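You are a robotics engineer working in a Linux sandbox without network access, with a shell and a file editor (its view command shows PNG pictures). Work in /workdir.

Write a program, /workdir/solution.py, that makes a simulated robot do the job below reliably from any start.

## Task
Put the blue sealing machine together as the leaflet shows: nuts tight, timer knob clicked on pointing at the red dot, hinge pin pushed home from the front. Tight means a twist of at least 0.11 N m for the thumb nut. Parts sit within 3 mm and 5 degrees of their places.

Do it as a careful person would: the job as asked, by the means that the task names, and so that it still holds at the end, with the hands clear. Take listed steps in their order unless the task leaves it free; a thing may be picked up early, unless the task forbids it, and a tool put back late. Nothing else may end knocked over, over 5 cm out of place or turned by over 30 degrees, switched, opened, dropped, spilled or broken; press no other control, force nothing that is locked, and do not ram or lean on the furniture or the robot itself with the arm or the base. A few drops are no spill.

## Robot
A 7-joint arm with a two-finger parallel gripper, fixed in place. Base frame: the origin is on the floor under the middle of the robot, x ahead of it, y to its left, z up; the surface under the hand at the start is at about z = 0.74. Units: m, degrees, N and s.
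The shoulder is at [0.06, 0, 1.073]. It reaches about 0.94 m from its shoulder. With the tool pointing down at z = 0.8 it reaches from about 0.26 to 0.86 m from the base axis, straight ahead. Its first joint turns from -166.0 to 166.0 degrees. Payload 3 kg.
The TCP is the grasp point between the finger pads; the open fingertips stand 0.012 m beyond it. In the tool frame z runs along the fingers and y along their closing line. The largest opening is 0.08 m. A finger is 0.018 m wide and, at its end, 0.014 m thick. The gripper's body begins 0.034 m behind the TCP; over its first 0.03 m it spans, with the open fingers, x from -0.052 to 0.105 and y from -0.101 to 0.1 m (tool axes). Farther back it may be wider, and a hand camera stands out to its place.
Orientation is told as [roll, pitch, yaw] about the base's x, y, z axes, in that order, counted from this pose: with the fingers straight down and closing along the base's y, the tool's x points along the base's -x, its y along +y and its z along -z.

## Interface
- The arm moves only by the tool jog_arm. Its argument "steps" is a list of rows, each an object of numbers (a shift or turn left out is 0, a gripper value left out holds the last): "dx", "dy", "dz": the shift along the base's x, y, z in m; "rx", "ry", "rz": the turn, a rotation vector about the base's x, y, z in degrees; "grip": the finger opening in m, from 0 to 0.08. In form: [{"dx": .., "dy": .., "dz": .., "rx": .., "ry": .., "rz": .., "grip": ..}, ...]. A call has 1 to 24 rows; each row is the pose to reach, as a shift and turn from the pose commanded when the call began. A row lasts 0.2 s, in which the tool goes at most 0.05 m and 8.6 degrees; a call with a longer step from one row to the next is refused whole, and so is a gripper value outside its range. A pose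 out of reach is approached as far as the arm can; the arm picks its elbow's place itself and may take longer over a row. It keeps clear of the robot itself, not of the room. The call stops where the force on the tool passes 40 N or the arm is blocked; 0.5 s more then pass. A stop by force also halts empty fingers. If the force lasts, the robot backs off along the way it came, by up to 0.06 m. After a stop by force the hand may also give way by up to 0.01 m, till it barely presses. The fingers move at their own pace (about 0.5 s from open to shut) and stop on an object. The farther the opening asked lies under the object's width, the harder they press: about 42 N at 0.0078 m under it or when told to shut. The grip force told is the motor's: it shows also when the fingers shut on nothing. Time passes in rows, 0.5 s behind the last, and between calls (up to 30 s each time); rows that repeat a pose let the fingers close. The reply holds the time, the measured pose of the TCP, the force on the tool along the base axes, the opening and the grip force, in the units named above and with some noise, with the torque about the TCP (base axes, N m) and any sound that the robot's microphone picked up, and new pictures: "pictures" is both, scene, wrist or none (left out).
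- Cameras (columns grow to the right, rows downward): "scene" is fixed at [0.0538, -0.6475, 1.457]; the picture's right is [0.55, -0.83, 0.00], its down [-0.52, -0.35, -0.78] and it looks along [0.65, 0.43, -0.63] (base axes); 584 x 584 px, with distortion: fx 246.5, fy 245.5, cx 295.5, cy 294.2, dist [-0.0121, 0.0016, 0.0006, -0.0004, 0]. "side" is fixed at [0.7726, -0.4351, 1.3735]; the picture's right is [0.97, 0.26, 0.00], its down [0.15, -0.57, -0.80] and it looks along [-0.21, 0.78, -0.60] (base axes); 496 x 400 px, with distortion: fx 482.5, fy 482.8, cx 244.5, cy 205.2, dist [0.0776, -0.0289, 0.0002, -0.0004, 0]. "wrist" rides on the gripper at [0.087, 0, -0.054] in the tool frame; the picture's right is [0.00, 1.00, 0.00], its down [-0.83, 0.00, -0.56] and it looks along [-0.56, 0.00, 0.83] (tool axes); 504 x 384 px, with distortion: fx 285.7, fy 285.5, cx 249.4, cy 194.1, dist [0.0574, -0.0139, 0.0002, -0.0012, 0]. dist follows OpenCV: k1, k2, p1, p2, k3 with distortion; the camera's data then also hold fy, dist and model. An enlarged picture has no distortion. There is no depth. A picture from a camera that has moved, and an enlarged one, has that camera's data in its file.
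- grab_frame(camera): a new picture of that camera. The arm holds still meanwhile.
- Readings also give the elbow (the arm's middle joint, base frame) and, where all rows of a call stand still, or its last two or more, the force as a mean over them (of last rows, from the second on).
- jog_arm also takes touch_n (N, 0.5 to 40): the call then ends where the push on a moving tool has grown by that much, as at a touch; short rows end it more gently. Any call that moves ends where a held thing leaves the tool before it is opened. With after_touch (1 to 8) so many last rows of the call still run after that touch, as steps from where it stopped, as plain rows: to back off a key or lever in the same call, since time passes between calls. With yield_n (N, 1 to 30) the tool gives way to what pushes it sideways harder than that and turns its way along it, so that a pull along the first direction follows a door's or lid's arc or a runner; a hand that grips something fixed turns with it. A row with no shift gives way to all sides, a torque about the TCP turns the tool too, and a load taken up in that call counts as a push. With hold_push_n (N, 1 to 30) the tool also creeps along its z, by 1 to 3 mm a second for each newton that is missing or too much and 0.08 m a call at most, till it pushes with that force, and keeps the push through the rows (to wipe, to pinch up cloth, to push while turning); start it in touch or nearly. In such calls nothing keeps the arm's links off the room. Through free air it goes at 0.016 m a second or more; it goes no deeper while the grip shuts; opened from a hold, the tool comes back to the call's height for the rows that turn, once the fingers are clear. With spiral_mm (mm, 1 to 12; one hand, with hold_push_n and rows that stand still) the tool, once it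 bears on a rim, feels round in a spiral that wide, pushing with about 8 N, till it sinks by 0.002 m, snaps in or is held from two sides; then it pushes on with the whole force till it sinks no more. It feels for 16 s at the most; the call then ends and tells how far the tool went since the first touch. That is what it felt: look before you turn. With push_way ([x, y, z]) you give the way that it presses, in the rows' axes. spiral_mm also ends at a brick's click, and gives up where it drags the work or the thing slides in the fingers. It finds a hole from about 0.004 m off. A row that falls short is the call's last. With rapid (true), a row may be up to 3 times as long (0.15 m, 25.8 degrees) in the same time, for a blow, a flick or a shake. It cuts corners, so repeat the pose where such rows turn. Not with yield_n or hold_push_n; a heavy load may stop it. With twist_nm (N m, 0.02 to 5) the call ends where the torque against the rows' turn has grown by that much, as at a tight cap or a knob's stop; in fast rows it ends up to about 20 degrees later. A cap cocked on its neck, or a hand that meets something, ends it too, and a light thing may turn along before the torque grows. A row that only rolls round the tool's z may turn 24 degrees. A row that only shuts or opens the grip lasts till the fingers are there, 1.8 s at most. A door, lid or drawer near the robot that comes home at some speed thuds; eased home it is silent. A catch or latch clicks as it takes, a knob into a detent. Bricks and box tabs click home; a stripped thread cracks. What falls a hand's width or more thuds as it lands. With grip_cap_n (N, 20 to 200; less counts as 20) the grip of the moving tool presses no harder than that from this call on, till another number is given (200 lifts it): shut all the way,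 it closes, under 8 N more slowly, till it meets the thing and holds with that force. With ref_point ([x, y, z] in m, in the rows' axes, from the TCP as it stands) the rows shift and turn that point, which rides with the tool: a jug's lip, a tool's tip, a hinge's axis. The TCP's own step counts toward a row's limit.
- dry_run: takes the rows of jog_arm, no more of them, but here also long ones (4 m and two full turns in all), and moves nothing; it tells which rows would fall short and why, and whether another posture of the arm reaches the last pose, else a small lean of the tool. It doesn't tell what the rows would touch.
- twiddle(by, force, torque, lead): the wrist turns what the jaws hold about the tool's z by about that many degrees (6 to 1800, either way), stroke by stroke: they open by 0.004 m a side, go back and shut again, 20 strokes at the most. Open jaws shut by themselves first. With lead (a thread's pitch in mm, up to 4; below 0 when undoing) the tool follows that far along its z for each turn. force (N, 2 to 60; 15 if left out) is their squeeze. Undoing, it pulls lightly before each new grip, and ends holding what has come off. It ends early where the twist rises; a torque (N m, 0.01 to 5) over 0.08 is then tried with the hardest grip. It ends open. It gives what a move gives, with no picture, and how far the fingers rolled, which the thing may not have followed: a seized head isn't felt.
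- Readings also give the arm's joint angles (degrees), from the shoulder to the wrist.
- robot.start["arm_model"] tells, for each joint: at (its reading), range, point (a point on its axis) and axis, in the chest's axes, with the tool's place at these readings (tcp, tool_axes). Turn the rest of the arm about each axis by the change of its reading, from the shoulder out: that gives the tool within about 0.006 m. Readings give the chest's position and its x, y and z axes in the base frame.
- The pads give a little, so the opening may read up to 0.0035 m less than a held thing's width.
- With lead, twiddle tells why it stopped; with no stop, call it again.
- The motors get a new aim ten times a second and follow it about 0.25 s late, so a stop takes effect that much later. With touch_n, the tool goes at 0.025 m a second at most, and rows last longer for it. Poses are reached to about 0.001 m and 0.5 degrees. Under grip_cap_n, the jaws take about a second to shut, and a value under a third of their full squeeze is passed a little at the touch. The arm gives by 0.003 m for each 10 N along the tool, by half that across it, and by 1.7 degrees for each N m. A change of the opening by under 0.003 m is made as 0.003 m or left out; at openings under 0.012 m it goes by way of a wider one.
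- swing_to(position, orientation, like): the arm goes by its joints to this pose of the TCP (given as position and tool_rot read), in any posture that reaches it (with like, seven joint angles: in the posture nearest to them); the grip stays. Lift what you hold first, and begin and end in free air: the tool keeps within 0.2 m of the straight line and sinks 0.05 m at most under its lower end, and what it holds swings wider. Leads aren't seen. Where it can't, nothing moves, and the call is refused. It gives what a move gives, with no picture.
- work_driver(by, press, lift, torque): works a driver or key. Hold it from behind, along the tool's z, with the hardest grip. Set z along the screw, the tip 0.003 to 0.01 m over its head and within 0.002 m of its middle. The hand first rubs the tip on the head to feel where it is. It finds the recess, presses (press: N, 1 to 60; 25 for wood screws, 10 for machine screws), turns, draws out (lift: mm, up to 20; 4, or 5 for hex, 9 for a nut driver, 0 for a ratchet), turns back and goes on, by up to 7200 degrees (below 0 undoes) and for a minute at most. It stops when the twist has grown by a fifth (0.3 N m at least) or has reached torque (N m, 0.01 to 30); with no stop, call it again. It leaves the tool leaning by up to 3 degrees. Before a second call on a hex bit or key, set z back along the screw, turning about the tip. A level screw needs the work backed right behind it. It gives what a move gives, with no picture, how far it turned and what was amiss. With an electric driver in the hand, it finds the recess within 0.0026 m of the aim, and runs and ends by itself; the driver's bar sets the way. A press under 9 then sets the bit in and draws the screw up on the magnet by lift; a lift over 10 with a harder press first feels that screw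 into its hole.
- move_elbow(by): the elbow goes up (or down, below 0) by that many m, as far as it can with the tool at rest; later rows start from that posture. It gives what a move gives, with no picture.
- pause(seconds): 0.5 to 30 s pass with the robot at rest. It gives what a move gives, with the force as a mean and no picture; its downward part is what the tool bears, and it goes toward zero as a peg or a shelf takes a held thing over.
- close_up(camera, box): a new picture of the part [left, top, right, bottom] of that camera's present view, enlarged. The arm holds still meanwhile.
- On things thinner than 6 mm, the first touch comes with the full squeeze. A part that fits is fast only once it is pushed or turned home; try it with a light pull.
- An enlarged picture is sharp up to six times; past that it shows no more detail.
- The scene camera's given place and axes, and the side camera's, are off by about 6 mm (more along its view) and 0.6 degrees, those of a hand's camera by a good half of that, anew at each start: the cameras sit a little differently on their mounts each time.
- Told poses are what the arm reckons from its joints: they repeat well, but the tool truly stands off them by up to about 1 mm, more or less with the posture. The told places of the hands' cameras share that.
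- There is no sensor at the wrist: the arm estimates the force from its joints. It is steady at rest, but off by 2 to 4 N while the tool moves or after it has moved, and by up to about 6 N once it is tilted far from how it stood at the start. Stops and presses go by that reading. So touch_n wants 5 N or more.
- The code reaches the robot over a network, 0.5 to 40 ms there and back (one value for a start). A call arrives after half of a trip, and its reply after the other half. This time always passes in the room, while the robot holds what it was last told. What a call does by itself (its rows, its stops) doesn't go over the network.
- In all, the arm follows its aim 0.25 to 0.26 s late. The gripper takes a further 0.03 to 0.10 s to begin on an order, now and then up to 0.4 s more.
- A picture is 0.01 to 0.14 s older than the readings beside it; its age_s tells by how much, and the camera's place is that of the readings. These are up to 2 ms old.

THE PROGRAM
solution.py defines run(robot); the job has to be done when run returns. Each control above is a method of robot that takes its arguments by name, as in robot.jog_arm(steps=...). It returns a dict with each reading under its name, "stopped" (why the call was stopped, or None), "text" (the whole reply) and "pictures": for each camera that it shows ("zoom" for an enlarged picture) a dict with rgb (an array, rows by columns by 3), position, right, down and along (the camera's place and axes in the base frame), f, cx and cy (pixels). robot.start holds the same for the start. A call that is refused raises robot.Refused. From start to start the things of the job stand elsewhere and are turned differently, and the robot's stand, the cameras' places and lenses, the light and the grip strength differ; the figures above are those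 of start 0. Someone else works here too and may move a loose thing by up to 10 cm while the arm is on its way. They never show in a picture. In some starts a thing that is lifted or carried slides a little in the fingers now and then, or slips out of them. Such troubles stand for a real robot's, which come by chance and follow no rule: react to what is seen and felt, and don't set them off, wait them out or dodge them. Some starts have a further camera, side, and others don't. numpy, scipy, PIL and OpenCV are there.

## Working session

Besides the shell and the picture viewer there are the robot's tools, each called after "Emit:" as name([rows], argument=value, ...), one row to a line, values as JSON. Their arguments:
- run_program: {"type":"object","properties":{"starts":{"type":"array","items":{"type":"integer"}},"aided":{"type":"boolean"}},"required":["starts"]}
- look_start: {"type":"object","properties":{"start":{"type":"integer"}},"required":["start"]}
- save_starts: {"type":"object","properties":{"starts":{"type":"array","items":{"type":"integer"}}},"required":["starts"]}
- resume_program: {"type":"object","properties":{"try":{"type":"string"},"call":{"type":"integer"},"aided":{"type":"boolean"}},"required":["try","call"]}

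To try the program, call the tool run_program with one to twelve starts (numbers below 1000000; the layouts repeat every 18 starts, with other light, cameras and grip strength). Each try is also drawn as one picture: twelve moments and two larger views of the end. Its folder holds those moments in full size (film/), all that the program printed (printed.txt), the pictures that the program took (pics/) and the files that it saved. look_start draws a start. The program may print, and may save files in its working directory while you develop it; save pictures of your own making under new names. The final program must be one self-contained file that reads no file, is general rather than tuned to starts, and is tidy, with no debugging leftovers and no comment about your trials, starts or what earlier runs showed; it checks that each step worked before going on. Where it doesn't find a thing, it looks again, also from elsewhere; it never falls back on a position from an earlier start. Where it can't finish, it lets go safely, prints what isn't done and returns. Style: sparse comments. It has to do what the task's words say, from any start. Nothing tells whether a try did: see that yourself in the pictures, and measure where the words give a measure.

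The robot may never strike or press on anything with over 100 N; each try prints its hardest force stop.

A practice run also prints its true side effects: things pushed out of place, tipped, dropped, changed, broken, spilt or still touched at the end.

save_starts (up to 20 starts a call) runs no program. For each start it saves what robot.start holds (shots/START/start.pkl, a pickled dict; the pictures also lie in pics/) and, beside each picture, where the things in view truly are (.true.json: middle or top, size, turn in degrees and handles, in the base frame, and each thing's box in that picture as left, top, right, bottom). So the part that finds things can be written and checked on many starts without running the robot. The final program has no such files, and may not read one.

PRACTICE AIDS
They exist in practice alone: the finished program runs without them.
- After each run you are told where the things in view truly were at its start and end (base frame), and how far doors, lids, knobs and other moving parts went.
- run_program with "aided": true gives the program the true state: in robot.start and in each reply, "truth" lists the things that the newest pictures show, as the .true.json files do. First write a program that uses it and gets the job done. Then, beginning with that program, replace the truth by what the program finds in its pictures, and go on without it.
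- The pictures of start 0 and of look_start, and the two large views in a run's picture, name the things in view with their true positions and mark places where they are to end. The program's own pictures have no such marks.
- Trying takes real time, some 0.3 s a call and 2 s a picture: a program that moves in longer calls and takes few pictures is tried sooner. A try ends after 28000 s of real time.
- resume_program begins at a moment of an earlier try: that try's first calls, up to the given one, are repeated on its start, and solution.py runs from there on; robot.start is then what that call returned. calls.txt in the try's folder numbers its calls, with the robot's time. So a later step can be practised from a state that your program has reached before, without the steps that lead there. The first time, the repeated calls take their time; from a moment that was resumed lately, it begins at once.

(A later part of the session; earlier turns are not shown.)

View /workdir/pics/m.png

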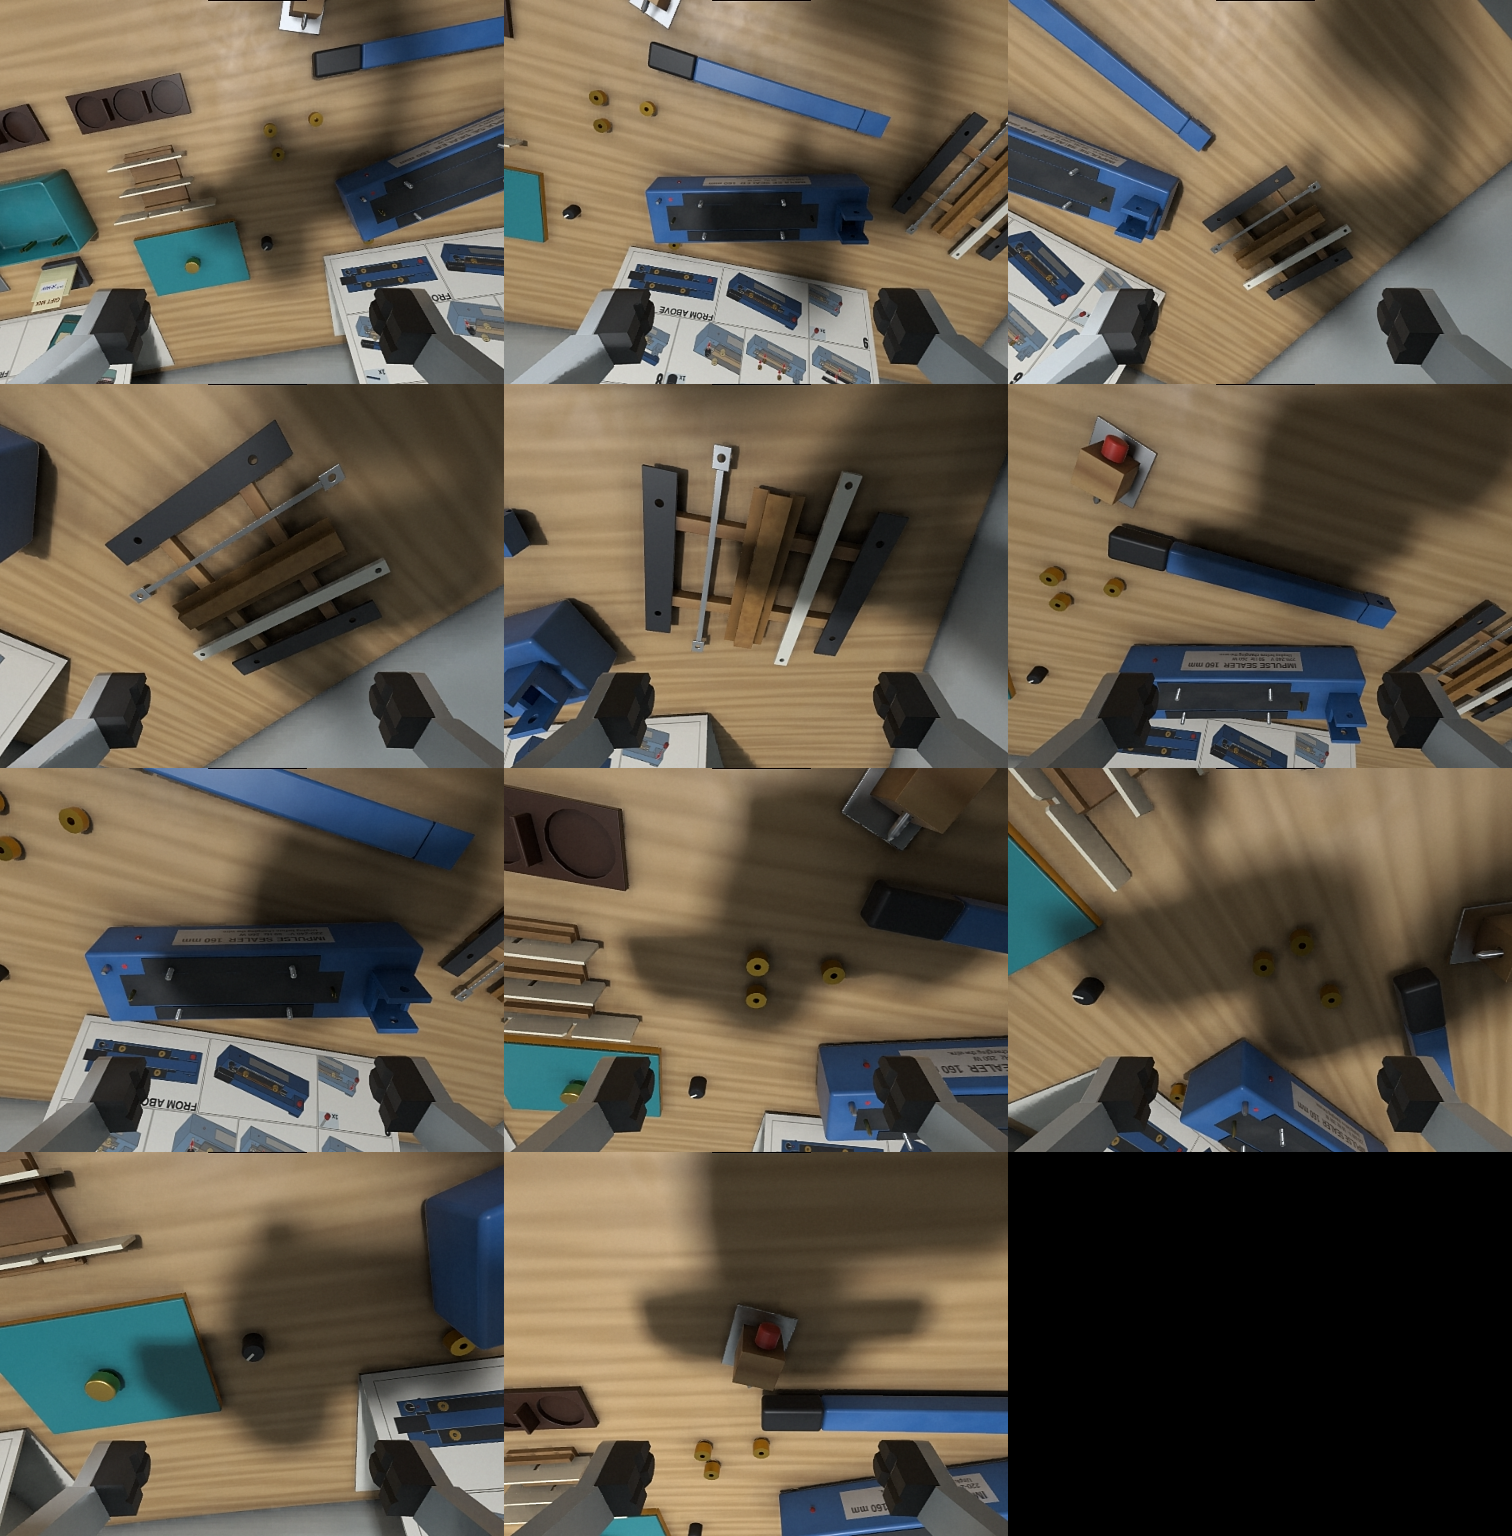

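View /workdir/start0/pics/000_scene.png

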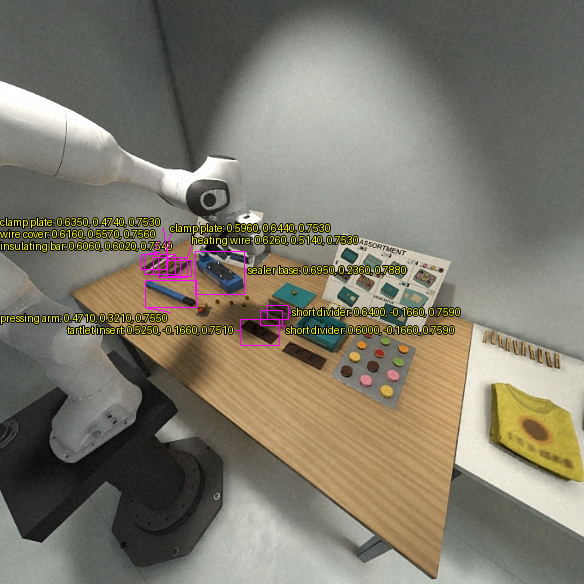

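```bash
cd /workdir && cat dev/fitfing.py && cat dev/fitparts.py && python dev/fitfing.py | tail -5 && python - <<'E'
import json,glob
S={}
for f in glob.glob('shots/*/pics/*.true.json'):
    d=json.load(open(f)); d=d if isinstance(d,list) else d.get('things',d)
    for t in d: S[t['name']]=(t.get('size'),t.get('foot_top_z'))
for k,v in S.items(): print(k,v)
E
```

```text
src=open('/workdir/dev/fitbase.py').read()
exec(src[:src.index("T=pose(491")])
geo.update(bx0=-170,bx1=130,by=42.5,bz=-.2,br=4.5,bedx=104,bedy=19.5,sy0=20.4,sy1=37.6,sz=.5,cx0=-161.8,cx1=-128.2,cy0=14.7,cy1=20.5,cz=38.9,hx=-145,hz=28.1,sty=25.5,w0=-131.6,w1=-127.9,wz=17.3,v0=-162,v1=-155.2,vz=17.2,dx=96.5,kx=111,kz=10.3)
base=dict(X=(491,5),Y=(145.9,5),Z=(799.5,3),yaw=(83.9,1))
d,it=shapefit(groups,lambda d:build({**geo,**d}),base,mount,(6,4,2,1),fk=0.3)
base={k:(d[k],v[1]) for k,v in base.items()}
d,it=shapefit(groups,build,{**{k:(v,1e-3 if k in('p0','p1','st0','st1','bz') else 1) for k,v in geo.items()},**base},mount,(1,.6,.5),fk=.3)
def ray(n,u,v):
    w=loadview(D+n+'.pkl',mount); T=inv(w.hand)@w.pose
    return T[:3,3],unit(T[:3,:3]@np.r_[(np.array([u%504,v-384])-w.centre)/w.focal,1])
def tri(*obs):
    A=0;b=0
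    for n,g,u,v in obs:
        p,d=ray(n,u,v); p=p-[0,g/2,0]; M=np.eye(3)-np.outer(d,d); A=A+M; b=b+M@p
    return np.linalg.solve(A,b).round(2)

fg=[[loadview(D+f'f{g}{s}.pkl',mount) for s in (('','_1','_-1') if g else ('','_1'))] for g in (80,50,20,0)]
for g,o in zip(fg,(80.1,50,19.9,0)):
    for v in g: v.told0=pose(y=o*100)@inv(v.hand)@v.told0; v.hand=pose(y=o*100); v.fingers=[]
def fing(d):
    n=NS(**d); out=[]
    for o in (80.05,50,19.95,0):
        s=Shape(.7)
        for k in (-1,1):
            Y=lambda y:k*(o/2+y)+n.oy
            s.line((n.x,Y(1),n.z0),(n.x,Y(11),n.z0)).line((n.x,Y(n.ya),-8),(n.x,Y(n.yb),5)).line((n.x,Y(n.yc),-8),(n.x,Y(n.yd),5))
        out.append((s,pose(y={80.05:80.1,19.95:19.9}.get(o,o)*100)@pose(0,0,0,n.yaw,0,n.roll)))
    return out
M0=mount.copy()
d,it=shapefit([g[1:] for g in fg[:3]],fing,{**{k:(v,2) for k,v in dict(x=-9,z0=-8.8,ya=14.2,yb=14.3,yc=9.5,yd=9.5,oy=-1,yaw=0,roll=0).items()},**{f'm{i}':(M0[i],1e-3) for i in range(6)}},mount,(1.5,1,.6,.4,.3),fk=.01)
mont([draw(fg[0][1],it),draw(fg[1][2],it),draw(fg[3][1],it)],3,'pics/m.png')
exec(open('/workdir/dev/shapefit.py').read())
from types import SimpleNamespace as NS
M0=[-0.09,-0.99,1.0,0.27,0.09,0.11]
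mount=np.array(M0); D='runs/006_start3/'
fix={f'm{i}':(M0[i],0.3 if i<3 else 0.05) for i in range(6)}; fix.update(du=(-.4,1e-3),dv=(-.3,1e-3),zu=(-.3,1e-3),zv=(0,1e-3))
def G(n,K,S): return [[loadview(D+f'{n}{k}{s}.pkl',mount) for s in S] for k in K]
def two(groups,build,geo,base,r0=(4,3,2),r1=(1.5,1,.6,.4,.4),held=()):
    d,it=shapefit(groups,lambda d:build({**geo,**d}),{**base,**fix},mount,r0,fk=0.2,quiet=True)
    base={k:(d[k],v[1]) for k,v in base.items()}
    return shapefit(groups,build,{**{k:(v,1e-3 if k in held else 1) for k,v in geo.items()},**base,**fix},mount,r1,fk=0.25)[1]
def rest(d):
    n=NS(**d); out=[]
    def P(k): return pose(d[k+'X'],d[k+'Y'],d[k+'Z'],d[k+'yaw'])
    def holes(s,x,r,z): return s.circle((x,0,z),r).circle((-x,0,z),r)
    out.append((holes(Shape(3).box(-n.bx,n.bx,-n.by,n.by,-5,0).outline(-n.bx,n.bx,-n.by,n.by,-n.bt),n.bh,n.br,0),P('b')))
    for k in 'pq': out.append((holes(Shape(3).box(-n.px,n.px,-n.py,n.py,-3,0).outline(-n.px,n.px,-n.py,n.py,-n.pt),n.ph,n.pr,0),P(k)))
    s=Shape(3).box(-n.wx,-n.wi,-n.wy,n.wy,-2,0).box(n.wi,n.wx,-n.wy,n.wy,-2,0).box(-n.wi,n.wi,-n.wn,n.wn,-2,n.wz); out.append((holes(s,n.wh,n.wr,0),P('w')))
    s=Shape(3).box(-n.cx,n.cx,-n.cy,n.cy,-9,0).box(-n.cx,n.cx,n.cy,n.cf,-9,n.cz).box(-n.cx,n.cx,-n.cf,-n.cy,-9,n.cz); out.append((s,P('c')))
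    return out
geo=dict(bx=103,by=7,bt=5,bh=95,br=2.7,px=80,py=12,pt=3,ph=55,pr=3.3,wx=103,wi=87.5,wy=5.8,wn=2.4,wz=-.5,wh=95,wr=2.9,cx=80,cy=9,cf=19.3,cz=-7.8)
base={}
for k,(x,y,z) in dict(b=(652,520,757),w=(629,431,754),c=(640,475,761),p=(663,561,755),q=(619,392,755)).items(): base.update({k+'X':(x,2),k+'Y':(y,2),k+'Z':(z,1),k+'yaw':(-14,1)})
g=G('rest',range(4),('','_0','_1','_2','_3')); it=two(g,rest,geo,base,r0=(2.5,2,1.5),held=('bh','ph')); ims=[draw(g[2][1],it),draw(g[3][3],it)]
def arm(d):
    n=NS(**d); s=Shape(3)
    s.box(n.a0,n.a1,-n.ay,n.ay,-20,0,True).outline(n.a0,n.a1,-n.ay,n.ay,n.az)
    for y in (-1,1): s.circle((0,y*n.ay,n.hz),n.hr,1)
    s.block(n.b0,n.b1,-n.by,n.by,n.bb,n.bz,n.br).outline(n.b0,n.b1,-n.by,n.by,n.bz,n.br).outline(n.b0,n.b1,-n.by,n.by,n.bb+2*n.br,n.br)
    s.block(n.c0,n.c1,-n.cy,n.cy,n.cb,n.cz,n.cr).outline(n.c0,n.c1,-n.cy,n.cy,n.cz,n.cr).outline(n.c0,n.c1,-n.cy,n.cy,n.cb+2*n.cr,n.cr)
    return [(s,pose(n.X,n.Y,n.Z,n.yaw,n.pitch))]
geo=dict(a0=-17,a1=17,ay=14,az=-20,hz=-10,hr=3.6,b0=17,b1=235,by=14,bb=-20,bz=0,br=2.5,c0=235,c1=290,cy=14.5,cb=-20.5,cz=.5,cr=4)
T=pose(753,168,770,-111)@pose(-136.5)
g=G('arm',range(4),('','_0','_1')); it=two(g,arm,geo,dict(X=(T[0,3],3),Y=(T[1,3],3),Z=(770,1),yaw=(-111,1),pitch=(0,.5))); ims+=[draw(g[2][1],it),draw(g[2][2],it),draw(g[0][2],it)]
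def pin(d):
    n=NS(**d); s=Shape(2).rod((-n.hl+2,0,0),n.hl-4,n.hr,0).rod((0,0,0),38,n.sr,0).circle((n.tx,0,0),n.tr,0,8).circle((-n.hl+.6,0,0),n.hr-.6,0).circle((-.6,0,0),n.hr-.6,0)
    b=Shape(2).box(n.b0,n.b1,-n.by,n.by,-24,n.bz,True).box(n.p0,n.p1,-n.py,n.py,-27,n.pz)
    T=pose(n.X,n.Y,n.Z,n.yaw); return [(s,T@pose(0,n.oy,0,n.oyaw,n.op)),(b,T)]
T=pose(615,4,767,18)@pose(-16)
g=G('pin',range(4),('_0',)); it=two(g,pin,dict(hl=14,hr=8,sr=3,tx=46,tr=1,b0=1,b1=32,by=16,bz=15,p0=-13.5,p1=46.5,py=25,pz=-23,oy=0,oyaw=0,op=0),dict(X=(T[0,3],3),Y=(T[1,3],3),Z=(767,1),yaw=(18,1))); ims+=[draw(g[0][0],it),draw(g[3][0],it)]
def nut(d):
    n=NS(**d); return [(Shape().rod((0,0,n.z0),-n.z0,n.r).circle((0,0,0),n.r,n=40).circle((0,0,n.z0),n.r,n=40).circle((0,0,0),n.h),pose(n.X,n.Y,n.Z))]
g=G('pin',range(4),('_1',)); it=two(g,nut,dict(r=8.9,h=2.8,z0=-12),dict(X=(687,2),Y=(-69,2),Z=(755,1)),r0=(2,1.5)); ims+=[draw(g[2][0],it)]
def knob(d):
    n=NS(**d); return [(Shape(1).rod((0,0,n.z0),n.z1-n.z0,n.r).circle((0,0,0),n.rt,n=40).circle((0,0,n.z1),n.r,n=40).circle((0,0,n.z0),n.r,n=40).outline(n.l0,n.l1,-n.ly,n.ly,0.1),pose(n.X,n.Y,n.Z,n.yaw))]
g=G('knob',range(3),('_0',)); it=two(g,knob,dict(r=9.4,rt=8,z0=-17,z1=-1.5,l0=-8,l1=0,ly=.8),dict(X=(891,2),Y=(-29,2),Z=(757,1),yaw=(-171,2)),r0=(2,1.5)); ims+=[draw(g[0][0],it)]
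mont(ims,3,'pics/m.png')
X=491.02(0.11), Y=146.08(0.10), Z=799.47(0.43), yaw=83.92(0.08), m0=-0.10(0.21), m1=-0.87(0.24), m2=-0.04(0.38), m3=0.36(0.02), m4=0.08(0.05), m5=0.06(0.07)
median px 0.206 inl 0.91
bx0=-170.22(0.08), bx1=129.74(0.07), by=42.47(0.03), br=4.01(0.10), bedx=104.03(0.04), bedy=19.49(0.01), sx0=-80.24(0.05), sx1=80.29(0.05), sy0=20.38(0.02), sy1=37.69(0.02), sz=0.32(0.04), cx0=-161.80(0.06), cx1=-128.32(0.04), cy0=14.70(0.02), cy1=20.56(0.02), cz=38.89(0.05), hx=-144.99(0.06), hz=27.93(0.07), hr=3.77(0.03), sty=25.51(0.02), str=2.54(0.01), py=-0.02(0.02), pr=2.01(0.02), pz=13.92(0.07), ptr=0.77(0.03), w0=-131.71(0.06), w1=-127.98(0.06), wz=17.27(0.08), v0=-162.22(0.11), v1=-154.70(0.15), vz=17.19(0.14), dx=96.48(0.05), dy=-29.00(0.04), dz=0.06(0.07), dr=2.20(0.02), kx=110.94(0.05), ky=-29.02(0.04), kr=2.95(0.03), kz=10.32(0.07), ktr=1.76(0.03), X=491.05(0.11), Y=146.06(0.10), Z=799.47(0.43), yaw=83.87(0.08), m0=-0.17(0.20), m1=-1.12(0.24), m2=-0.13(0.38), m3=0.30(0.03), m4=0.09(0.04), m5=0.10(0.07)
median px 0.256 inl 0.86
x=-9.58(0.06), z0=-8.26(0.05), ya=14.19(0.04), yb=14.38(0.04), yc=9.51(0.03), yd=9.49(0.03), oy=-1.12(0.01), yaw=-0.01(0.05), roll=-0.09(0.05)
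sealer base ([0.3, 0.085, 0.097], [0.74, 0.837])
insulating bar ([0.206, 0.014, 0.005], [0.752, 0.757])
heating wire ([0.206, 0.012, 0.002], [0.752, 0.754])
wire cover ([0.16, 0.039, 0.009], [0.752, 0.761])
clamp plate ([0.16, 0.024, 0.003], [0.752, 0.755])
pressing arm ([0.307, 0.029, 0.031], [0.74, 0.77])
hinge pin ([0.016, 0.016, 0.06], [0.757, 0.777])
thumb nut ([0.018, 0.018, 0.015], [0.74, 0.755])
timer knob ([0.019, 0.019, 0.017], [0.74, 0.757])
parts rest ([0.19, 0.092, 0.012], [0.74, 0.752])
pin block ([0.05, 0.06, 0.042], [0.74, 0.782])
tartlet insert ([0.154, 0.05, 0.023], [0.74, 0.763])
short divider ([0.105, 0.002, 0.026], [0.746, 0.772])
```

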